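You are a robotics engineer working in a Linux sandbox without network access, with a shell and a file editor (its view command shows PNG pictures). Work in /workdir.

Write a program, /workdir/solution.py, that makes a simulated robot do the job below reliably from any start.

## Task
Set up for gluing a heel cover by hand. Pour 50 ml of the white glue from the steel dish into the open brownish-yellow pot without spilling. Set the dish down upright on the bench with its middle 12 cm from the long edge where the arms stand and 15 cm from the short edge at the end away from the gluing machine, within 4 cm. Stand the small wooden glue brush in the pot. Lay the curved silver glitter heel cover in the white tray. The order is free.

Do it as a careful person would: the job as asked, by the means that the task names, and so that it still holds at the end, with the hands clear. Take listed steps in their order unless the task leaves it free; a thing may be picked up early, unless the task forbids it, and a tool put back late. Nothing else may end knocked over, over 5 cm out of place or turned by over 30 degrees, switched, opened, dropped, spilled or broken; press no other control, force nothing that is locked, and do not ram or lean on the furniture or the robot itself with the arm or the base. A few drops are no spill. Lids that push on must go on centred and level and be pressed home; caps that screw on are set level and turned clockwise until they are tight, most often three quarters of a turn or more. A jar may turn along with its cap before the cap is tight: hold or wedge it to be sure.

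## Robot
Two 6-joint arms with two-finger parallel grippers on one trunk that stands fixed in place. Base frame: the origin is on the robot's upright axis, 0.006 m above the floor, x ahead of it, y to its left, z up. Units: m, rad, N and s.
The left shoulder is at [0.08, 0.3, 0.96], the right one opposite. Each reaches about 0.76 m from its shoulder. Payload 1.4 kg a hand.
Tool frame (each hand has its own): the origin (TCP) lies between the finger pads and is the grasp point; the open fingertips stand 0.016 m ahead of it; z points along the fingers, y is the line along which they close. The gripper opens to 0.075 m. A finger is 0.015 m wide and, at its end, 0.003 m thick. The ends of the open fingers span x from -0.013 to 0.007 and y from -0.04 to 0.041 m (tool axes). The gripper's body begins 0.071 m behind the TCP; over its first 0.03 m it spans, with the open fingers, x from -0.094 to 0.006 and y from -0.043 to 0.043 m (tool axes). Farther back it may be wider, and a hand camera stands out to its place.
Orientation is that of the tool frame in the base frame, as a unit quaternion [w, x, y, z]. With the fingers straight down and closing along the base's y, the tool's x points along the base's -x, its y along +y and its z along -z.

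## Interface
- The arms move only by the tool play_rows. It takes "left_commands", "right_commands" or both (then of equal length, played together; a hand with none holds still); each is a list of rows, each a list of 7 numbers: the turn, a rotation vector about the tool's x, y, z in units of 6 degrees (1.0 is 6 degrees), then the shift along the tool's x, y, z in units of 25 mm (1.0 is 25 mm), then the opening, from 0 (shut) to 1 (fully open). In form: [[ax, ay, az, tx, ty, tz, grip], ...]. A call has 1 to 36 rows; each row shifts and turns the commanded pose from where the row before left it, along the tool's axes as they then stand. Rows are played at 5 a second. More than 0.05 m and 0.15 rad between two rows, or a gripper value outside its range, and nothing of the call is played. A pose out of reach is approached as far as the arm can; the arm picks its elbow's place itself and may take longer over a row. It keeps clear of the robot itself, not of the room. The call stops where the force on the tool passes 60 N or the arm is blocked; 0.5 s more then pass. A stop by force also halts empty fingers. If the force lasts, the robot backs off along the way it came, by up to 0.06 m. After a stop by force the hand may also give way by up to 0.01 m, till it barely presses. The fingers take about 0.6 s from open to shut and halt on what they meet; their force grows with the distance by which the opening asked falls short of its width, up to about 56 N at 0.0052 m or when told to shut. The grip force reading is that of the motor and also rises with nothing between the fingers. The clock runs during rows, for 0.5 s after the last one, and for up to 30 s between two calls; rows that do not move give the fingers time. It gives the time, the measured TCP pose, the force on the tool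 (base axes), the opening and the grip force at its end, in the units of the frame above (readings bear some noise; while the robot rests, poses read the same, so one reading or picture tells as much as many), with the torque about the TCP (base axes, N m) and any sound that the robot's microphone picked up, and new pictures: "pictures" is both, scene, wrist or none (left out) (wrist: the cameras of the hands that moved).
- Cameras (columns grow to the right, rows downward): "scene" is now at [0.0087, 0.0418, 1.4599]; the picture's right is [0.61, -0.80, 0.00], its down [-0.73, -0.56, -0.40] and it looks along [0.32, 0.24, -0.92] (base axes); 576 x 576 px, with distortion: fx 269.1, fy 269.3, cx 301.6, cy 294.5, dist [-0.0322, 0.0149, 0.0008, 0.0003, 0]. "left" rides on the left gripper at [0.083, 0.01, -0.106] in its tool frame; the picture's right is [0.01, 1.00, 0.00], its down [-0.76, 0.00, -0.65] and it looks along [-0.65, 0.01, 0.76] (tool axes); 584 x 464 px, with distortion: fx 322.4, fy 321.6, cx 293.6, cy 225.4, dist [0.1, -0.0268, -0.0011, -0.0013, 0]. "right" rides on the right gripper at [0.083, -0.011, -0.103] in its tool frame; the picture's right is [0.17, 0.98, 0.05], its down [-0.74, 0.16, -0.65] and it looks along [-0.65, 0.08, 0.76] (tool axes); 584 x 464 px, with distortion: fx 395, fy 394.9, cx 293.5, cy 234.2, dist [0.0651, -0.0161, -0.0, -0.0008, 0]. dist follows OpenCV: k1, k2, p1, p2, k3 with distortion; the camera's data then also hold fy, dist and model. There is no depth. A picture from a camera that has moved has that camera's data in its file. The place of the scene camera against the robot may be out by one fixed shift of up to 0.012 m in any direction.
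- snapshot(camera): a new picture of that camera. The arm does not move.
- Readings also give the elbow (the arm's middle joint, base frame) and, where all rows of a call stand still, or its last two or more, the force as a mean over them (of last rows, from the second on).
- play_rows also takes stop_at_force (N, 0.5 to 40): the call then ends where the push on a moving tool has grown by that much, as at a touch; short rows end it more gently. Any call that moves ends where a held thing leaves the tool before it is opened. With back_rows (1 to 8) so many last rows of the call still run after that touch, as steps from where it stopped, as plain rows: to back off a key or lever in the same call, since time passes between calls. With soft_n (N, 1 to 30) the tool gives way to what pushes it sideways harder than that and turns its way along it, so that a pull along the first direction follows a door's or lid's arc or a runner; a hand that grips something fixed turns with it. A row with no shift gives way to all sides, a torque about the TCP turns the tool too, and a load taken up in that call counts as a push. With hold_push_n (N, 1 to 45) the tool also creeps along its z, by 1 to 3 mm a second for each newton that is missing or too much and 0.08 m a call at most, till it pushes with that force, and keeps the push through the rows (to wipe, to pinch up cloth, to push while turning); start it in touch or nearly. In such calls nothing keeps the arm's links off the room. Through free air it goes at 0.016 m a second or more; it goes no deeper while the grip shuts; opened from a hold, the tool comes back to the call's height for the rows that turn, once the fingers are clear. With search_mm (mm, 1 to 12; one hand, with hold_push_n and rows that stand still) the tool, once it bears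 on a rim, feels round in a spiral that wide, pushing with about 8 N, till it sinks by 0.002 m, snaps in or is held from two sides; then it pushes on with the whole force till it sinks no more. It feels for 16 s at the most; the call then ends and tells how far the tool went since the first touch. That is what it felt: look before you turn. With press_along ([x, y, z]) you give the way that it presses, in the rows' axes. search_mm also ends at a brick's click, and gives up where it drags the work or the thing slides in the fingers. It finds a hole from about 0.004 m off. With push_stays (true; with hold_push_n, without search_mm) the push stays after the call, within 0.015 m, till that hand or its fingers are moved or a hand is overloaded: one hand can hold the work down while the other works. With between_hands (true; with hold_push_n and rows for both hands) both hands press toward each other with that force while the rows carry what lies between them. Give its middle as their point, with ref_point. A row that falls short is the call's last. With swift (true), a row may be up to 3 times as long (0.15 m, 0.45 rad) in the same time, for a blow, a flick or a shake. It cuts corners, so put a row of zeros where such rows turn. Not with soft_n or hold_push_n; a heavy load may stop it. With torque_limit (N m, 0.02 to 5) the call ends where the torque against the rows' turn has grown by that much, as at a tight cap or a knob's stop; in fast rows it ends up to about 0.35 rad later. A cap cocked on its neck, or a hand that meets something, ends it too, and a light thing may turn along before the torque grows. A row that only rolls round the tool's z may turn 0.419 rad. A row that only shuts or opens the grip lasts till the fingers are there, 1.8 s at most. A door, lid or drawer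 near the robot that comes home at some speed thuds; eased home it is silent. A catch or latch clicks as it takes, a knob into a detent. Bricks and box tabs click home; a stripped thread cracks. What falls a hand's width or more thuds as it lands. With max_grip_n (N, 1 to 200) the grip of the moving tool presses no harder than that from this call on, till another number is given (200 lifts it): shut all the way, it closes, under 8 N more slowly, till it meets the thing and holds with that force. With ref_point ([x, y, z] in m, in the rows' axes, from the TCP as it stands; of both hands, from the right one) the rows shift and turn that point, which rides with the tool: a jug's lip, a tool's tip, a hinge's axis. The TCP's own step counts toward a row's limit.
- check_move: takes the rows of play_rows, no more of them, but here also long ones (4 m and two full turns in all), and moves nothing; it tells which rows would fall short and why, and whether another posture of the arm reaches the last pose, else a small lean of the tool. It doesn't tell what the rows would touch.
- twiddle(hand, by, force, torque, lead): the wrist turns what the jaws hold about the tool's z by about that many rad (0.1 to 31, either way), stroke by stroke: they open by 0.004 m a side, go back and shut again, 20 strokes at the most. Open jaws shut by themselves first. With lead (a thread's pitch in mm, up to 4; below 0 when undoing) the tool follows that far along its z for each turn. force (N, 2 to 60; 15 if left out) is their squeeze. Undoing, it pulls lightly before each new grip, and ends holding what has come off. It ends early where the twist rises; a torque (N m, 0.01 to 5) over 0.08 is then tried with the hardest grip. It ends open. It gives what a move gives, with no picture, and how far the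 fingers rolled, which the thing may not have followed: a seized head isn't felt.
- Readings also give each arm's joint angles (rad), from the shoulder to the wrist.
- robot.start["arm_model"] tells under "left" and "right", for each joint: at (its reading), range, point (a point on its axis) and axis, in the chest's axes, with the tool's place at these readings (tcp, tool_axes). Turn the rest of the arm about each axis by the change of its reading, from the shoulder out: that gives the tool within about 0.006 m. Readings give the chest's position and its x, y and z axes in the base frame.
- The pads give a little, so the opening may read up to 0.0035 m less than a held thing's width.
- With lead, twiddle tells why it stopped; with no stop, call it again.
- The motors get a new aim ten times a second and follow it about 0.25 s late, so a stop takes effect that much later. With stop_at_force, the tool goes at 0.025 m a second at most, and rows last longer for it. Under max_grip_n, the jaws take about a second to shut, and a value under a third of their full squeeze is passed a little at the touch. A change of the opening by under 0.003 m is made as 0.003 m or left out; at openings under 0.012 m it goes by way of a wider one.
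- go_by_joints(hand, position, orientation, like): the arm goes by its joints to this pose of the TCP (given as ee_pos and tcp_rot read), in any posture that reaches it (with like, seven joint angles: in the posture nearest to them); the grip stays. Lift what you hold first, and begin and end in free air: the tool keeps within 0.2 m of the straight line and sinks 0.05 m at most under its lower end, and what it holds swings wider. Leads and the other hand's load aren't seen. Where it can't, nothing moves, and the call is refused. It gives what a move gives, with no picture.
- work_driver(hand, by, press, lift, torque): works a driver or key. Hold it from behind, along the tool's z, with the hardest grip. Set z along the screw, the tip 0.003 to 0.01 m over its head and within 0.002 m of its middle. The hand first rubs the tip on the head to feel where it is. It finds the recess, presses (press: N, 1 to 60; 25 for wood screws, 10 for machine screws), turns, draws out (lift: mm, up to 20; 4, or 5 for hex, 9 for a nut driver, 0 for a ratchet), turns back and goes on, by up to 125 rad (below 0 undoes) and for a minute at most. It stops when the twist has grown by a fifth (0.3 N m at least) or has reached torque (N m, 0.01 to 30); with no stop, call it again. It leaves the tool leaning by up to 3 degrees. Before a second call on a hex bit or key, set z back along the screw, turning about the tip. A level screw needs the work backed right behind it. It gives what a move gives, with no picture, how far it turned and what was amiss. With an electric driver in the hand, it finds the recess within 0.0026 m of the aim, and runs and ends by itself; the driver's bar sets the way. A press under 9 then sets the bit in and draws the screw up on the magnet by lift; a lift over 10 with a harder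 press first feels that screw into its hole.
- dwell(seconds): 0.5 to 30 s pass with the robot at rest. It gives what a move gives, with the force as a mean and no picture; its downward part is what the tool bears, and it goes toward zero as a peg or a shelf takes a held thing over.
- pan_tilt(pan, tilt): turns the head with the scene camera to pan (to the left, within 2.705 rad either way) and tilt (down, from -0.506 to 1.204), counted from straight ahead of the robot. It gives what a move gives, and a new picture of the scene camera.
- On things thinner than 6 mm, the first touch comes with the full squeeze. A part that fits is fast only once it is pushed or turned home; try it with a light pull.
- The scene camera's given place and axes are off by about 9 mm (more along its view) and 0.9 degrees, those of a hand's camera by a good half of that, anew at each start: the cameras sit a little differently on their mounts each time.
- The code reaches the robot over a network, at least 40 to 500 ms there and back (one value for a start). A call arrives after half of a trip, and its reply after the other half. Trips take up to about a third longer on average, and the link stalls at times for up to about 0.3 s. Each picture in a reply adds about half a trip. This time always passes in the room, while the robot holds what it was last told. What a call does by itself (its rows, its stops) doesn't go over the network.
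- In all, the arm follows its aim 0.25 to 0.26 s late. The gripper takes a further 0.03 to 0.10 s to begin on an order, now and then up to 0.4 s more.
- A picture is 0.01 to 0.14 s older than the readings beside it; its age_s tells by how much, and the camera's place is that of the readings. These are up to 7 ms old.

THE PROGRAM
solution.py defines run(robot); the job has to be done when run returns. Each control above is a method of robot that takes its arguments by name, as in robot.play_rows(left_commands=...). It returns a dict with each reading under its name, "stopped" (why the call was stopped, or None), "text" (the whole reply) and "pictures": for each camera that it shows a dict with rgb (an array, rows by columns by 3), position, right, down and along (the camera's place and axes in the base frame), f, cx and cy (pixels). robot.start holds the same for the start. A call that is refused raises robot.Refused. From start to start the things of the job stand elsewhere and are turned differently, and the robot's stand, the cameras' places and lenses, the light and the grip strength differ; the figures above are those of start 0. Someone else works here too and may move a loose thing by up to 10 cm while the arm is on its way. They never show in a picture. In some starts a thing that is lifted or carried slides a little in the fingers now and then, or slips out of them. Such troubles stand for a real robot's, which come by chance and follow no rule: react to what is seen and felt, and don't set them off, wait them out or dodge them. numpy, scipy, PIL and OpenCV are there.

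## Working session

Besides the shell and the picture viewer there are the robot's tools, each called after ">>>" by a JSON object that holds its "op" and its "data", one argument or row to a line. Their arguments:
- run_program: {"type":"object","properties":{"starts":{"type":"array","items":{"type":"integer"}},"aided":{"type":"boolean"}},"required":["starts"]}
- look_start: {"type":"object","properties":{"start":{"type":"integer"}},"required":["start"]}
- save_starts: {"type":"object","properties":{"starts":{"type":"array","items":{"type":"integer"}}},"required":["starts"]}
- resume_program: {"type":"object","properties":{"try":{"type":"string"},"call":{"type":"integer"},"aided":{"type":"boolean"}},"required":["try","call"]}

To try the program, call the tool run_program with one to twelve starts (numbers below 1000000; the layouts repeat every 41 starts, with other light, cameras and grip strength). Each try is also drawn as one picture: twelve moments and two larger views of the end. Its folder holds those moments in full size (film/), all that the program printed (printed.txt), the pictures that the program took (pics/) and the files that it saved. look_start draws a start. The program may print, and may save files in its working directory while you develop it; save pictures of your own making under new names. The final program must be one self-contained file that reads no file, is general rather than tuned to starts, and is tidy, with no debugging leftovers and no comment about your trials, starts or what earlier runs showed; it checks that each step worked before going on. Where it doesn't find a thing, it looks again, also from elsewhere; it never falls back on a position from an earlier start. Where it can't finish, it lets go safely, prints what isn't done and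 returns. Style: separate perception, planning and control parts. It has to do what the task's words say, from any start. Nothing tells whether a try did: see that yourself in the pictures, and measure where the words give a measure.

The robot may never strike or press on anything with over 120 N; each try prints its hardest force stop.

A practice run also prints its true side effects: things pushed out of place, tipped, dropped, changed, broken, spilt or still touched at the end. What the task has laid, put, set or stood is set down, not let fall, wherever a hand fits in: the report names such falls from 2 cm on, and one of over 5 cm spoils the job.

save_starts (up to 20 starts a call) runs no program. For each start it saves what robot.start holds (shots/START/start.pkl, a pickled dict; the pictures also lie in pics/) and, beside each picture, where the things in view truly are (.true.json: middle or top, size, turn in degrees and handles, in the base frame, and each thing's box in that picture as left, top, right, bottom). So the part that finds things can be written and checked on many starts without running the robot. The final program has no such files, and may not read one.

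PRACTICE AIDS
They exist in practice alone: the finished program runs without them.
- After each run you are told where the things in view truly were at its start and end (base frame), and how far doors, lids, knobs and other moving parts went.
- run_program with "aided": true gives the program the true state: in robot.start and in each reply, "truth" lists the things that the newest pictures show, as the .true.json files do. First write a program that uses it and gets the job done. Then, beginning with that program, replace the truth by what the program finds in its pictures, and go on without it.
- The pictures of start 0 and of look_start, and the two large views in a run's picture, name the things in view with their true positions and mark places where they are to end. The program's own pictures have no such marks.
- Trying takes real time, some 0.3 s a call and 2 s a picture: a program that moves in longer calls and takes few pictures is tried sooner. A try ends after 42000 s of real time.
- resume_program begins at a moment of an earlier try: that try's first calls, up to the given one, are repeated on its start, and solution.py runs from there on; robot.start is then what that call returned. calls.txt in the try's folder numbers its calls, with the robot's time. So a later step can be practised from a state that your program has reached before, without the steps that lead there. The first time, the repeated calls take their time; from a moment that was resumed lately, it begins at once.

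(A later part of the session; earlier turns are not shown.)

View /workdir/tmp/a.png

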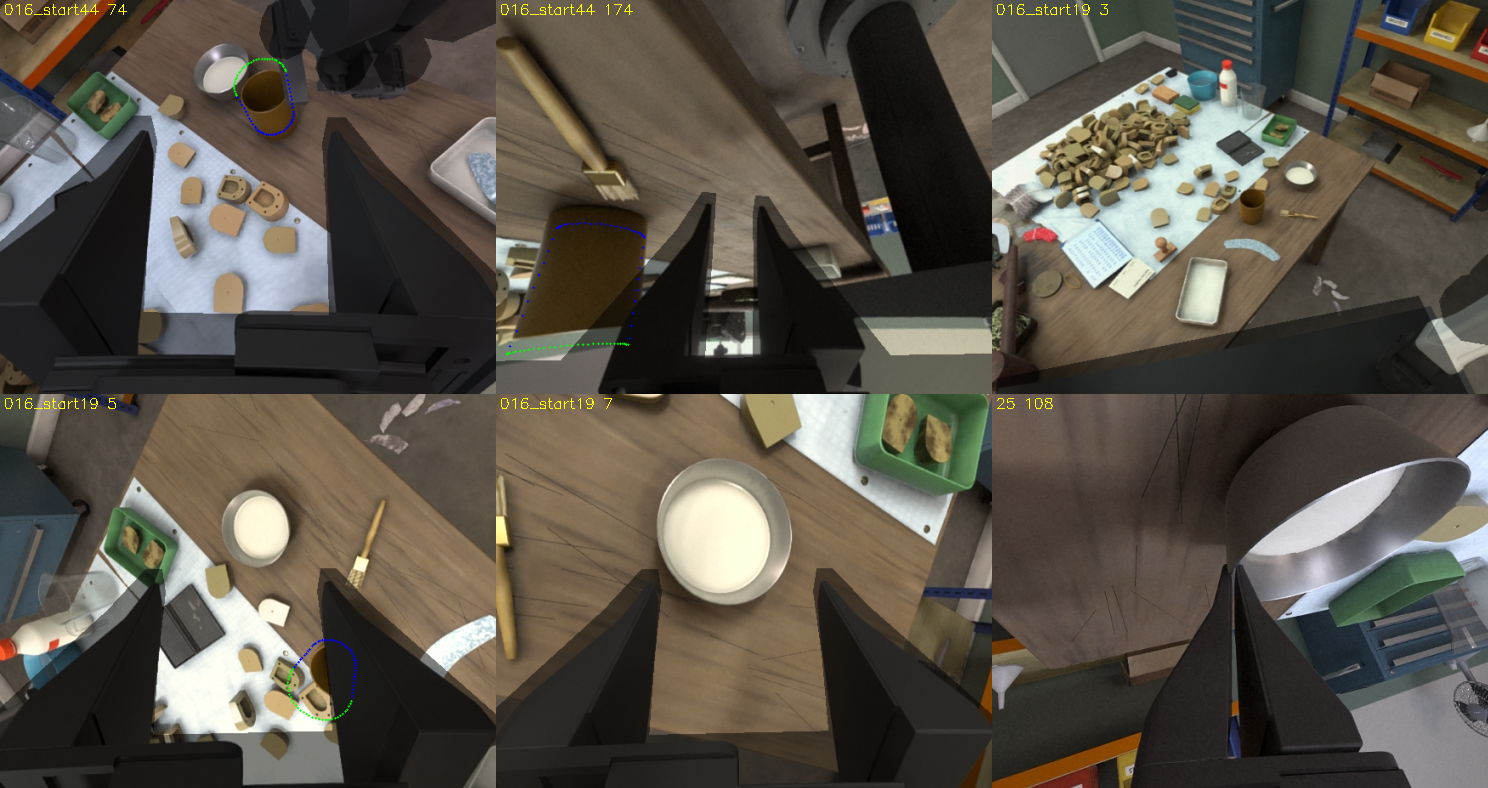

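```bash
cd /workdir && wc -l src/*.py && cat src/00_head.py src/10_view.py src/20_vessel.py
```

```text
   137 src/00_head.py
   141 src/10_view.py
   291 src/20_vessel.py
   215 src/30_flat.py
   129 src/40_kin.py
   150 src/50_room.py
   319 src/60_plans.py
   180 src/70_arm.py
   194 src/80_scene.py
   428 src/90_job.py
  2184 total
"""Sets up a bench for gluing a heel cover.

The right hand lays the cover in the tray, pours 50 ml of glue from the dish
into the pot, sets the dish down by the bench's corner and stands the brush in
the pot.  The head camera finds things roughly, the hand cameras measure them.

Parts: geometry, perception, planning, control, and the job that joins them.
"""
import copy
import itertools
import math
from collections import namedtuple
from contextlib import suppress
from math import radians

import cv2
import numpy as np
from scipy.optimize import brentq, least_squares, minimize
from scipy.spatial.transform import Rotation

# What the task asks for (ml, m).
POUR_ML = 50.0
POUR_SHORT = 4.0        # more is poured if it falls shorter
GOAL_FROM_FRONT = 0.12
GOAL_FROM_END = 0.15

# Nominal shapes (m); their common scale is measured.
Shape = namedtuple("Shape", "name top foot height wall depth")
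DISH = Shape("dish", top=0.0505, foot=0.0380, height=0.041, wall=0.0010, depth=0.0385)
POT = Shape("pot", top=0.0360, foot=0.0330, height=0.085, wall=0.0020, depth=0.082)
TRAY_SIZE = np.array([0.170, 0.100, 0.030])
BRUSH_LENGTH = 0.115
BRUSH_RADIUS = 0.005
BENCH_HEIGHT = 0.75     # a first guess only
STRIP_WIDTH = 0.267     # bare wood between the bench's front edge and the mat

FULL_OPENING = 0.075


class Trouble(Exception):
    """A step could not be done as planned."""


class Moved(Trouble):
    """A thing is no longer where the plan has it."""


# =============================================================================
# Geometry
# =============================================================================
UP = np.array([0.0, 0.0, 1.0])
FLAT = np.array([1.0, 1.0, 0.0])
FINGERS_DOWN = np.diag([-1.0, 1.0, -1.0])


def unit(v):
    return np.asarray(v, float) / np.linalg.norm(v, axis=-1, keepdims=True)


def turn(vector):
    """Rotation matrix of a rotation vector."""
    return cv2.Rodrigues(np.asarray(vector, float))[0]


def turn_vector(matrix):
    return Rotation.from_matrix(matrix).as_rotvec()


def turn_x(angle):
    return turn([angle, 0, 0])


def turn_y(angle):
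    return turn([0, angle, 0])


def turn_z(angle):
    return turn([0, 0, angle])


def angle_between(a, b):
    return math.atan2(np.linalg.norm(np.cross(a, b)), np.dot(a, b))


def turn_onto(a, b):
    """The least rotation that takes direction a to direction b."""
    axis = np.cross(a, b)
    return turn(axis / max(np.linalg.norm(axis), 1e-12) * angle_between(a, b))


def heading(angle):
    return np.array([math.cos(angle), math.sin(angle), 0.0])


def bearing(v):
    return math.atan2(v[1], v[0])


def apart(a, b):
    """Horizontal distance."""
    return math.hypot(a[0] - b[0], a[1] - b[1])


class Pose(namedtuple("Pose", "p R")):
    """A place and a set of axes."""

    def __matmul__(self, other):
        return Pose(self.p + self.R @ other.p, self.R @ other.R)

    def inverse(self):
        return Pose(-self.R.T @ self.p, self.R.T)

    def to_world(self, points):
        return np.asarray(points, float) @ self.R.T + self.p

    def to_local(self, points):
        return (np.asarray(points, float) - self.p) @ self.R

    def shifted(self, by):
        return Pose(self.p + by, self.R)

    def raised(self, by):
        return Pose(self.p + UP * by, self.R)

    def turned(self, rotation, about):
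        return Pose(about + rotation @ (self.p - about), rotation @ self.R)

    def toward(self, other, share):
        return Pose(self.p + (other.p - self.p) * share,
                    self.R @ turn(turn_vector(self.R.T @ other.R) * share))

    def gap(self, other):
        """Distance and angle to another pose."""
        cosine = (np.trace(self.R.T @ other.R) - 1) / 2
        return np.linalg.norm(other.p - self.p), math.acos(min(1.0, max(-1.0, cosine)))


# =============================================================================
# Perception
# =============================================================================
def sample(image, pixels):
    pixels = np.asarray(pixels, np.float32)
    flat = pixels.reshape(-1, pixels.shape[-2], 2)
    values = cv2.remap(image, flat[..., 0], flat[..., 1], cv2.INTER_LINEAR,
                       borderMode=cv2.BORDER_REPLICATE)
    return values.reshape(pixels.shape[:-1] + image.shape[2:])


def blur(image, sigma):
    return cv2.GaussianBlur(np.asarray(image, np.float32), (0, 0), sigma)


def disc(radius):
    size = 2 * int(round(radius)) + 1
    return cv2.getStructuringElement(cv2.MORPH_ELLIPSE, (size, size))


def morph(mask, operation, radius):
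    return cv2.morphologyEx(mask.astype(np.uint8), operation, disc(radius)) > 0


def blobs(mask, least):
    """The connected parts of a mask with at least so many cells, largest first."""
    count, labels, stats, _ = cv2.connectedComponentsWithStats(mask.astype(np.uint8))
    order = sorted(range(1, count), key=lambda i: -stats[i, cv2.CC_STAT_AREA])
    return [labels == i for i in order if stats[i, cv2.CC_STAT_AREA] >= least]


def tones(rgb):
    """Lightness, redness and blueness as logarithms, so a colour cast is an offset."""
    log = np.log(np.asarray(rgb, np.float32) + 6)
    return np.stack([log[..., 1], log[..., 0] - log[..., 1], log[..., 2] - log[..., 1]], -1)


class View:
    """A picture with its camera's pose and lens."""

    def __init__(self, picture):
        self.rgb = np.ascontiguousarray(picture["rgb"], np.uint8)
        left, _, right = np.linalg.svd(np.array([picture[k] for k in ("right", "down", "along")]).T)
        self.pose = Pose(np.array(picture["position"], float), left @ right)
        self.lens = np.array([[picture["f"], 0, picture["cx"]],
                              [0, picture.get("fy", picture["f"]), picture["cy"]], [0, 0, 1.0]])
        self.dist = np.array(picture.get("dist", np.zeros(5)), float)
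        self.hidden = np.zeros(self.rgb.shape[:2], np.uint8)    # where the robot is in the way

    def project(self, points):
        local = self.pose.to_local(points)
        depth = np.maximum(local[..., 2], 1e-3)
        x, y = local[..., 0] / depth, local[..., 1] / depth
        k1, k2, p1, p2, k3 = self.dist
        square = x * x + y * y
        r2 = np.minimum(square, 3.5)
        gain = 1 + r2 * (k1 + r2 * (k2 + r2 * k3))
        near = square < 3.5
        u = x * gain + near * (2 * p1 * x * y + p2 * (r2 + 2 * x * x))
        v = y * gain + near * (p1 * (r2 + 2 * y * y) + 2 * p2 * x * y)
        pixels = np.stack([u, v], -1) * np.diag(self.lens)[:2] + self.lens[:2, 2]
        return np.clip(pixels, -5000, 5000)

    def rays(self, pixels):
        flat = cv2.undistortPoints(np.asarray(pixels, float).reshape(-1, 1, 2), self.lens, self.dist)
        return unit(np.c_[flat[:, 0], np.ones(len(flat))] @ self.pose.R.T)

    def shows(self, pixels):
        """Whether pixels lie in the picture and not behind the robot."""
        size = np.array(self.rgb.shape[1::-1])
        inside = ((pixels > 2) & (pixels < size - 3)).all(-1)
        return inside & (sample(self.hidden, pixels) == 0)

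    def hide(self, points):
        """Mark the outline of a convex body as being in the way."""
        hull = cv2.convexHull(self.project(points).astype(np.int32))
        cv2.fillConvexPoly(self.hidden, hull, 255)

    def hide_balls(self, balls):
        corners = unit(np.array([c for c in itertools.product((-1, 0, 1), repeat=3) if any(c)]))
        for ball in balls:
            if self.pose.to_local(ball[:3])[2] > ball[3]:
                self.hide(ball[:3] + corners * ball[3])

    def at_height(self, point, z):
        """Where the line of sight through a point meets the height z."""
        ray = point - self.pose.p
        return self.pose.p + ray * (z - self.pose.p[2]) / ray[2]


# ---- the fingertips ---------------------------------------------------------
TIP_AHEAD = 0.016
TIP_CORNER = np.array([0.004, 0.0018, TIP_AHEAD])   # in tool axes, beyond half the opening
FINGER_EDGE = np.array([(-2.4, 16), (-2.6, 6), (-1.2, 0), (1.2, 0), (4.4, 6), (7.6, 12),
                        (10.2, 16), (16, 24), (-2.4, 24)]) * 1e-3


def find_fingertip(view, tool, opening, side):
    """The pixel at which one finger ends, or None."""
    cell = 0.00025
    corner = TIP_CORNER * [1, side, 1] + [0, side * opening / 2, 0]
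    across, back = np.meshgrid(np.arange(-120, 120) * cell, np.arange(-90, 150) * cell)
    grid = corner + across[..., None] * [0, side, 0] + back[..., None] * unit([-0.82, 0, -0.57])
    pixels = view.project(tool.to_world(grid))
    light = np.log(blur(sample(view.rgb, pixels).max(2), 1.2) + 8)
    slope = [cv2.Sobel(light, -1, 1, 0), cv2.Sobel(light, -1, 0, 1)]
    slope = [s / (np.hypot(*slope) + 0.25) for s in slope]
    finger = np.ones((70, 100), np.float32)
    cv2.fillPoly(finger, [np.round(FINGER_EDGE / cell + [50, 10]).astype(np.int32)], 0.0)
    edge = [cv2.Sobel(blur(finger, 1.2), -1, 1, 0), cv2.Sobel(blur(finger, 1.2), -1, 0, 1)]
    match = sum(cv2.matchTemplate(s, e, cv2.TM_CCORR) for s, e in zip(slope, edge))
    row, column = np.add(np.unravel_index(match.argmax(), match.shape), (10, 50))
    # From inside the finger, follow the dark run outward until it ends.
    row, column = row + 40, column + 5
    dark = np.median(light[row - 4:row + 12, column - 4:column + 4])
    bright = np.percentile(light[max(row - 65, 0):row - 42, column - 20:column + 10], 30)
    if bright - dark < 0.25:
        return None
    body = morph(light < math.log((math.exp(dark) + math.exp(bright)) / 2), cv2.MORPH_OPEN, 3)
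    body[row + 12:], body[:, :column - 30], body[:, column + 35:] = False, False, False
    part = next((b for b in blobs(body, 200) if b[row:row + 12, column].any()), None)
    if part is None:
        return None
    rows, columns = np.nonzero(part)
    end = rows < rows.min() + 4
    if np.ptp(columns[rows < rows.min() + 12]) > 30 or abs(rows.min() + 40 - row) > 28:
        return None
    return pixels[rows.min(), int(round(columns[end].mean()))]


def camera_offset(view, tool, opening):
    """How far a hand camera sits from its given place (tool axes), or None."""
    tips = [find_fingertip(view, tool, opening, side) for side in (-1, 1)]
    if any(tip is None for tip in tips):
        return None
    corners = np.array([TIP_CORNER * [1, s, 1] + [0, s * opening / 2, 0] for s in (-1, 1)])
    fit = least_squares(lambda d: (view.project(tool.to_world(corners - d)) - tips).ravel(),
                        np.zeros(3), x_scale=0.001)
    return fit.x if abs(fit.fun).max() < 2.5 and np.linalg.norm(fit.x) < 0.018 else None


# ---- the dish and the pot ---------------------------------------------------
RIM, SIDE, GLUE = range(3)      # kinds of edge


class Vessel:
    """An open, tapered, round vessel: the middle of its rim, its axis and its glue level."""

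    def __init__(self, shape, scale, centre, axis=UP, level=None):
        self.shape, self.scale = shape, scale
        self.centre, self.axis = np.array(centre, float), unit(axis)
        self.level = level          # the glue's depth under the rim, at scale 1

    @property
    def p(self):
        return self.centre

    @property
    def foot(self):
        return self.centre - self.axis * self.height

    @property
    def radius(self):
        return self.shape.top * self.scale

    @property
    def height(self):
        return self.shape.height * self.scale

    @property
    def flare(self):
        return (self.shape.top - self.shape.foot) / self.shape.height

    @property
    def frame(self):
        return Pose(self.centre, turn_onto(UP, self.axis))

    def but(self, **changes):
        other = copy.copy(self)
        other.__dict__.update(changes)
        return other

    def shifted(self, by):
        return self.but(centre=self.centre + by)

    def carried(self, pose):
        return self.but(centre=pose.to_world(self.centre), axis=pose.R @ self.axis)

    def rescaled(self, scale, eye):
        """The vessel of another size that looks the same from the eye."""
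        return self.but(scale=scale, centre=eye + (self.centre - eye) * scale / self.scale)

    def wall(self, angle, depth, inset=0.0):
        """Points on the wall, by their angle round the axis and depth under the rim."""
        angle, depth = np.broadcast_arrays(angle, depth)
        radius = self.shape.top - inset - self.flare * depth
        local = np.stack([radius * np.cos(angle), radius * np.sin(angle), -depth], -1)
        return self.frame.to_world(local * self.scale)

    def hull(self, margin=0.0, count=16):
        angle = np.linspace(0, 2 * np.pi, count, endpoint=False)
        depth = np.array([-margin, self.shape.height / 2, self.shape.height + margin])
        return self.wall(angle[:, None], depth, -margin).reshape(-1, 3)

    def _under(self, surface):
        """ml under a surface, given as its height over the rim along one diameter."""
        inner = self.shape.top - self.shape.wall
        x, y = np.meshgrid(*[np.linspace(-inner, inner, 121)] * 2)
        floor = np.maximum(-self.shape.depth, (np.hypot(x, y) - inner) / self.flare)
        return np.maximum(surface(x / inner) - floor, 0).mean() * (2 * inner * 121 / 120) ** 2 \
            * self.scale ** 3 * 1e6

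    def content(self):
        """ml of glue in it."""
        return self._under(lambda x: -self.level)

    def capacity(self, tilt, head=0.0):
        """ml that stay in it at a tilt, if the glue stands `head` over the lip."""
        inner = self.shape.top - self.shape.wall
        return self._under(lambda x: (x - 1) * inner * math.tan(tilt) + head / math.cos(tilt))

    def edges(self, eye):
        """The edges seen from the eye: rows of kind, angle, depth and the way that the edge runs."""
        eye = self.frame.to_local(eye) / self.scale
        top, height = self.shape.top, self.shape.height
        angle = np.linspace(0, 2 * np.pi, 120, endpoint=False)
        out = np.c_[np.cos(angle), np.sin(angle)]
        facing = out @ eye[:2] - top - self.flare * eye[2]      # > 0 where the outside shows
        rows = [(RIM, a, 0, 0.01, 0) for a in (angle[facing < 0] if self.shape is POT else angle)]
        if self.shape is POT and facing.max() > 0:
            rows += [(SIDE, a, height, 0.01, 0) for a in angle[facing > 0]]
            spread = math.acos((top + self.flare * eye[2]) / np.linalg.norm(eye[:2]))
            rows += [(SIDE, bearing(eye) + s * spread, d, 0, -s * 0.0004)
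                     for s in (-1, 1) for d in np.linspace(0.05, 0.95, 18) * height]
        if self.level is not None and eye[2] > 0:
            shore = out * (top - self.shape.wall - self.flare * self.level)
            through = shore + (eye[:2] - shore) * self.level / (eye[2] + self.level)
            clear = np.linalg.norm(through, axis=1) < top - 0.004
            rows += [(GLUE, a, 0, 0.01, 0) for a in angle[clear]]
        return np.array(rows)

    def trace(self, view, edges, up=None):
        """Pixels and outward normals of edges; the glue lies square to `up`, else to the axis."""
        kind, angle, depth, by_angle, by_depth = edges.T
        angle, depth = np.r_[angle, angle + by_angle], np.r_[depth, depth + by_depth]
        glue = np.tile(kind == GLUE, 2)
        if glue.any():
            normal = UP if up is None else up @ self.frame.R
            lean = (normal[0] * np.cos(angle) + normal[1] * np.sin(angle)) / normal[2]
            shore = (self.level + lean * (self.shape.top - self.shape.wall)) / (1 + lean * self.flare)
            depth = np.where(glue, shore, depth)
        here, ahead = np.split(view.project(self.wall(angle, depth, glue * self.shape.wall)), 2)
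        along = unit(ahead - here)
        return here, np.c_[-along[:, 1], along[:, 0]]


class VesselFinder:
    """Fits a vessel's outline to the edges in a view."""

    def __init__(self, view):
        self.view = view
        self.tone = tones(blur(view.rgb, 0.6))
        self.colour = blur(view.rgb, 0.6) / 255

    def contrast(self, vessel, kind, pixels, normals, step):
        """How much the picture looks like each edge there, from 0 to 1."""
        inner = sample(self.colour, pixels - normals * step)
        outer = sample(self.colour, pixels + normals * step)
        change = inner - outer
        if vessel.shape is POT:
            rim = (change[..., 0] * 0.7 - change[..., 2]) * 2.5
        else:
            rim = np.linalg.norm(change, axis=-1) * 0.5 + abs(change[..., 0] - change[..., 2])
        value = np.maximum(np.where(kind == GLUE, change.mean(-1), rim), 0)
        return value / (value + 0.05) * self.view.shows(pixels)

    def search(self, guess, reach, up, sizes=7):
        """Slide and size the outline in the picture to where it fits best."""
        view, eye = self.view, self.view.pose.p
        distance = np.linalg.norm(guess.centre - eye)
        edges = guess.edges(eye)[::3]
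        pixels, normals = guess.trace(view, edges, up)
        middle = view.project(guess.centre)
        span = reach / distance * view.lens[0, 0]
        step = max(1.5, span / 22)
        shifts = np.array(list(itertools.product(np.arange(-span, span + step, step), repeat=2)))
        best = (-1, None, None)
        for size in (np.arange(sizes) - sizes // 2) / 3 * min(0.09, reach / distance) + 1:
            moved = middle + (pixels - middle) * size + shifts[:, None]
            score = self.contrast(guess, edges[:, 0], moved, normals, step + 0.5).mean(1)
            score *= 0.5 + self.filled(guess, middle, size, shifts)
            if score.max() > best[0]:
                best = (score.max(), shifts[score.argmax()], size)
        return guess.but(centre=eye + view.rays(middle + best[1])[0] * distance / best[2])

    def filled(self, guess, middle, size, shifts):
        """The share of the outline's inside that has the vessel's colour."""
        inside = guess.wall(np.linspace(0, 2 * np.pi, 12, endpoint=False), 0.0, guess.shape.top * 0.45)
        pixels = middle + (self.view.project(inside) - middle) * size + shifts[:, None]
        tone = sample(self.tone, pixels) - np.median(self.tone[self.view.hidden == 0], axis=0)
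        if guess.shape is POT:
            return (tone[..., 2] < -0.4).mean(1)
        return ((tone[..., 0] > -0.1) & (tone[..., 2] > -0.15)).mean(1)

    def support(self, vessel):
        """The share of a vessel's unhidden edges that show about where they should."""
        vessel = self.search(vessel, 0.005, None, sizes=1)
        edges = vessel.edges(self.view.pose.p)
        pixels, normals = vessel.trace(self.view, edges)
        clear = self.contrast(vessel, edges[:, 0], pixels, normals, 2.0) > 0.5
        return (clear.sum() + 5) / (self.view.shows(pixels).sum() + 5)

    def find(self, guess, reach=0.03, up=None, lean=radians(6)):
        """The vessel near a guess, or None.  Its axis may differ by about `lean`."""
        if not self.view.shows(self.view.project(guess.hull())).any():
            return None
        vessel = self.search(guess, reach, up)
        if reach > 0.012:
            vessel = self.search(vessel, 0.008, up)
        size = vessel.radius / np.linalg.norm(vessel.centre - self.view.pose.p) * self.view.lens[0, 0]
        for width in np.minimum((6, 5, 4, 3, 2, 2), max(size * 0.1, 2)):
            edges = vessel.edges(self.view.pose.p)
            pixels, normals = vessel.trace(self.view, edges, up)
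            shown = self.view.shows(pixels)
            offsets = np.arange(-width, width + 0.01, 0.125)
            strength = self.contrast(vessel, edges[:, 0], pixels + offsets[:, None, None] * normals,
                                     normals, 1.2)
            peak = (strength * (1 - 0.15 * (offsets[:, None] / 6) ** 2)).argmax(0)
            good = shown & (strength.max(0) > 0.2) & (abs(offsets[peak]) < width - 0.2)
            if good.sum() < 30:
                return None
            seen = pixels + offsets[peak, None] * normals
            vessel, miss = self.settle(vessel, guess, lean, up, edges[good], seen[good], normals[good])
        vessel.support = (miss < 1.0).sum() / max(shown.sum(), 0.6 * len(edges))
        vessel.shore = (miss < 1.0)[edges[good, 0] == GLUE].sum() / 120
        return vessel if vessel.support > 0.5 else None

    def settle(self, vessel, guess, lean, up, edges, seen, normals):
        """The least-squares fit of a vessel to edge pixels, and how far it misses each."""
        axes = vessel.frame.R[:, :2]

        def changed(x):
            level = None if vessel.level is None else vessel.level + x[5] * 1e-3
            return vessel.but(centre=vessel.centre + x[:3] * 1e-3,
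                              axis=unit(vessel.axis + axes @ x[3:5] * 0.01), level=level)

        def misses(x):
            return ((changed(x).trace(self.view, edges, up)[0] - seen) * normals).sum(1)

        def residuals(x):
            miss = misses(x)
            return np.r_[miss / (1 + (miss / 0.7) ** 2) ** 0.375,
                         (changed(x).axis - guess.axis) / lean, x[5] * 0.02]

        x = least_squares(residuals, np.zeros(6), method="lm", max_nfev=100, xtol=1e-3).x
        return changed(x), abs(misses(x))

    def opening(self, vessel):
        """The tones seen through a vessel's opening, on a grid over its rim."""
        x, y = np.meshgrid(*[np.linspace(-1, 1, 48)] * 2)
        points = vessel.frame.to_world(np.stack([x, y, 0 * x], -1) * vessel.radius)
        return blur(sample(self.tone, self.view.project(points)), 1.0), np.hypot(x, y) < 0.88

    def find_level(self, vessel, up=None):
        """The depth at which the glue's edge shows best on the wall."""
        levels = np.arange(0.3, 1.0, 0.01) * vessel.shape.depth
        scores = []
        for level in levels:
            trial = vessel.but(level=level)
            edges = trial.edges(self.view.pose.p)
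            edges = edges[edges[:, 0] == GLUE]
            if len(edges) < 8:
                scores.append(0)
                continue
            pixels, normals = trial.trace(self.view, edges, up)
            scores.append(self.contrast(trial, edges[:, 0], pixels, normals, 1.5).sum() / (len(edges) + 20))
        return levels[np.argmax(scores)]

    def find_filled(self, guess, reach=0.03, up=None, lean=radians(6)):
        """As `find`, for a vessel whose glue level is not known."""
        found = []
        for level in {guess.level, None}:
            vessel = self.find(guess.but(level=level), reach, up, lean)
            if vessel is not None:
                found.append(self.find(vessel.but(level=self.find_level(vessel, up)), 0.003, up, lean))
        found = [v for v in found if v is not None and v.shore > 0.12]
        return max(found, key=lambda v: v.support, default=None)

    def find_again(self, known):
        """An upright vessel near its known place; its level is read anew if the view is steep enough."""
        if unit(self.view.pose.p - known.p)[2] > 0.6:
            return self.find(known) if known.level is None else self.find_filled(known)
        found = []
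        for rise in (0, -0.01, 0.01, -0.02, 0.02):      # in a flat view the outline's shape depends on it
            vessel = self.find(known.but(level=None).shifted(UP * rise))
            if vessel:
                found.append(vessel.but(level=known.level))
                if vessel.support > 0.85:
                    break
        return max(found, key=lambda v: v.support, default=None)

    def find_held(self, dish, pinch, across):
        """A dish whose wall is pinched at a point, as it has slid and turned about it."""
        eye = self.view.pose.p
        along = unit(np.cross(dish.axis, across))
        down = np.cross(along, across)
        edges = dish.but(level=None).edges(eye)[::2]
        near = (dish.wall(edges[:, 1], 0.0) - dish.p) @ (eye - dish.p) > dish.radius ** 2

        def moved(x):
            spin = turn((across * x[2] + along * x[3]) * 0.02)
            return dish.but(centre=pinch + spin @ (dish.p - pinch) + (down * x[0] + across * x[1]) * 1e-3,
                            axis=spin @ dish.axis)

        def misfit(x, step):
            trial = moved(x).rescaled(dish.scale * (0.98 + 0.01 * x[4]), pinch)
            # Seen edge on, the far side of the rim would only count the near side again.
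            weight = np.where(near, 1.0, np.clip(unit(eye - trial.p) @ trial.axis / 0.14, 0, 0.5))
            contrast = self.contrast(dish, edges[:, 0], *trial.trace(self.view, edges), step)
            return np.square(x) @ [2e-5, 6e-4, 2e-4, 4e-4, 4e-4] - (weight * contrast).mean()

        def refined(x):
            for step in (5, 2):
                x = minimize(misfit, x, (step,), method="Nelder-Mead",
                             options=dict(initial_simplex=x + np.eye(6, 5) * step / 2, xatol=0.2, fatol=0.003)).x
            return x

        trials = [np.array([slide, 0, pivot, 0, 0]) for slide in np.arange(-6, 25, 1.5) for pivot in range(-9, 10, 2)]
        trials = [np.zeros(5)] + sorted(trials, key=lambda x: misfit(x, 5))[:3]
        return moved(min(map(refined, trials), key=lambda x: misfit(x, 2)))
```

```bash
cd /workdir && cat src/80_scene.py
```

```text
# =============================================================================
# The job
# =============================================================================
THINGS = (DISH, POT, COVER, BRUSH, TRAY)
HEAD_TURNS = [(-0.2, 1.0), (-0.55, 0.9), (0.2, 1.1)]     # pan and tilt
# How large each thing is, and from how far a hand's camera looks at it.
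LOOKS = {DISH: (0.06, 0.21), POT: (0.065, 0.24), COVER: (0.08, 0.27), BRUSH: (0.065, 0.25), TRAY: (0.09, 0.34)}


class Workplace:
    """Keeps what is known of the bench and its things, and looks to keep it true."""

    def __init__(self, robot):
        self.link = Link(robot)
        self.hand, self.other = Arm(self.link, "right"), Arm(self.link, "left")
        self.bench = None
        self.places = {}                    # a Vessel or a Pose for each thing that is on the bench
        self.head_shift = np.zeros(3)       # brings the head camera into line with the hand's

    def partner(self, arm):
        return self.other if arm is self.hand else self.hand

    def room(self, arm, *without, partner_rests=False):
        """What an arm has to keep clear of."""
        still = self.partner(arm)
        balls = still.model.balls(plan_rest(still.model) if partner_rests else still.pose, still.opening)
        return Room(self.bench, {t: place for t, place in self.places.items() if t not in without}, balls)

    def rest(self, arm):
        if arm.goal.gap(plan_rest(arm.model))[0] > 0.03:
            arm.travel(self.room(arm), plan_rest(arm.model))

    def head_view(self, pan, tilt):
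        view = View(self.link.call("pan_tilt", pan=pan, tilt=tilt)["pictures"]["scene"])
        view.hide(box_corners(TRUNK))
        view.hide_balls(np.vstack([self.hand.balls, self.other.balls]))
        view.pose = view.pose.shifted(self.head_shift)
        return view

    def find(self, view, thing, anywhere=False):
        """Where a view shows a thing, or None."""
        known = None if anywhere else self.places.get(thing)
        if isinstance(thing, Pattern):
            found = find_flat(view, self.bench, thing, known)
            return found and found.pose
        close = known and VesselFinder(view).find_again(known)
        return close if close and close.support > 0.65 else find_vessel(view, self.bench, thing, known and known.p)

    def note(self, view, thing, place):
        """Keep a place; a vessel stands upright, and on the bench if its size tells its distance badly."""
        if isinstance(place, Vessel):
            place = place.but(axis=UP)
            if np.linalg.norm(place.centre - view.pose.p) > 0.45:
                place.centre = view.at_height(place.centre, self.bench.z + place.height)
        self.places[thing] = place

    def sight(self, arm, thing):
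        """Look for a thing from where a hand is, and return the view if it is there.

        A vessel also serves as a plumb line for the arm.
        """
        view = arm.look(calibrate=True)
        place = self.find(view, thing)
        if place is None:
            return None
        if isinstance(place, Vessel):
            if angle_between(place.axis, UP) > radians(12):
                return None
            place = place.carried(view.pose.inverse())
            arm.model.learn_upright(arm.pose, view.pose.R @ place.axis)
            view.pose = arm.model.camera(arm.pose)
            place = place.carried(view.pose)
        self.note(view, thing, place)
        return view

    def face(self, arm, target, radius, distance):
        if not arm.holds:
            arm.grip = FULL_OPENING
        arm.travel(self.room(arm), plan_look(arm.model, self.room(arm), target, radius, distance))

    def inspect(self, arm, thing, distance=None):
        """Measure a thing's place with a hand's camera, and return the view."""
        radius, usual = LOOKS[thing]
        for _ in range(3):
            if thing not in self.places:
                self.survey([thing])
            expected = self.places[thing].p
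            self.face(arm, expected, radius, distance or usual)
            view = self.sight(arm, thing)
            if view and apart(expected, self.places[thing].p) < 0.15 * (distance or usual):
                return view
            if view is None:
                self.face(arm, expected, radius + 0.06, 0.42)
                if not self.sight(arm, thing):
                    self.survey([thing])
        raise Trouble(f"the {thing.name} can't be made out from close by")

    def survey(self, things):
        """Find things with the head camera, or else with the hands' cameras along the bench."""
        self.rest(self.other)
        self.rest(self.hand)
        missing = list(things)
        for view in self.overviews():
            for thing in list(missing):
                place = self.find(view, thing, anywhere=True)
                if place is not None:
                    self.note(view, thing, place)
                    missing.remove(thing)
            if not missing:
                return
        raise Trouble(f"the {missing[0].name} is not to be found")

    def overviews(self):
        for pan, tilt in HEAD_TURNS:
            view = self.head_view(pan, tilt)
            self.bench = self.bench or find_bench(view)
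            if self.bench:
                yield view
        if self.bench is None:
            raise Trouble("the bench is not to be found")
        for arm, along in ((self.other, (-0.75, -0.9)), (self.hand, (-0.5, -0.25))):
            for x in along:
                self.face(arm, self.bench.frame.to_world([x, 0.11, 0]), 0.12, 0.42)
                yield arm.look()
            self.rest(arm)

    def calibrate(self):
        """Measure the workplace's size, and the head camera's error, by two looks at the dish."""
        hand, rough, sights = self.hand, self.places[DISH], []
        for distance in (0.42, 0.21):
            view = self.inspect(hand, DISH, distance)
            sights.append((hand.read_pose, self.places[DISH].centre - view.pose.p))
        far, near = (hand.model.camera(hand.model.as_true(pose)).p for pose, _ in sights)
        apparent = sights[0][1] - sights[1][1]
        size = np.clip((near - far) @ apparent / (apparent @ apparent), 0.94, 1.06)
        scale = self.bench.scale * (1 + size) / 2
        dish = self.places.pop(DISH).rescaled(scale, near)
        shift = dish.foot - rough.foot
        self.head_shift = shift if np.linalg.norm(shift) < 0.05 else shift * UP
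        self.bench = Bench(self.bench.frame.shifted(self.head_shift), scale)
        self.places = {thing: place.shifted(self.head_shift) for thing, place in self.places.items()}
        self.places.update({DISH: dish, POT: self.places[POT].but(scale=scale)})

    def home_in(self, arm, thing, goal, *stages):
        """Near a goal at a thing by stages, looking at each, and return the goal as corrected."""
        for stage in stages:
            for _ in range(4):
                arm.follow(stage(goal))
                arm.settle(0.003)
                before = self.places[thing]
                if not self.sight(arm, thing) or apart(before.p, self.places[thing].p) > 0.03:
                    raise Moved(f"the {thing.name} is not where it was")
                now = self.places[thing]
                goal = now @ before.inverse() @ goal if isinstance(now, Pose) else goal.shifted(now.p - before.p)
                if goal.gap(arm.pose)[1] > 0.35:
                    raise Moved(f"the {thing.name} has turned")
                if np.linalg.norm(now.p - before.p) < 0.005:
                    break
        return goal

    def land_at(self, arm, thing, grasp):
        """Set the fingertips on the bench at a flat thing; what they feel corrects the arm's height."""
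        for _ in range(3):
            grasp = self.home_in(arm, thing, grasp, lambda pose: pose.raised(0.03))
            if not arm.touch_down(grasp, 0.03):
                raise Trouble("the fingers don't find the bench")
            error = arm.pose.p[2] - grasp.p[2]
            arm.model.offset = arm.model.offset - UP * error
            if abs(error) < 0.005:
                break
        return grasp

    def watch_pot(self):
        """Have the other hand watch the pot, and bring what it sees into line with what is known."""
        other, known = self.other, self.places[POT]
        other.grip = FULL_OPENING
        other.travel(self.room(other), plan_watch(other.model, self.room(other), known))
        if not self.sight(other, POT) or apart(known.p, self.places[POT].p) > 0.045:
            raise Moved("the pot is not where it was")
        other.model.offset = other.model.offset + known.p - self.places[POT].p
        self.places[POT] = known

    def check_pot(self, in_front):
        """A view from the watching hand, in which the pot has to stand where it stood."""
        view, known = self.other.look(), self.places[POT]
        view.hide_balls(self.hand.balls)
        clear = copy.deepcopy(view)
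        clear.hide(in_front)
        if VesselFinder(clear).support(known) < 0.58:
            self.note(view, POT, find_vessel(view, self.bench, POT, known.p) or known)
            raise Moved("the pot is not where it was")
        return view
```

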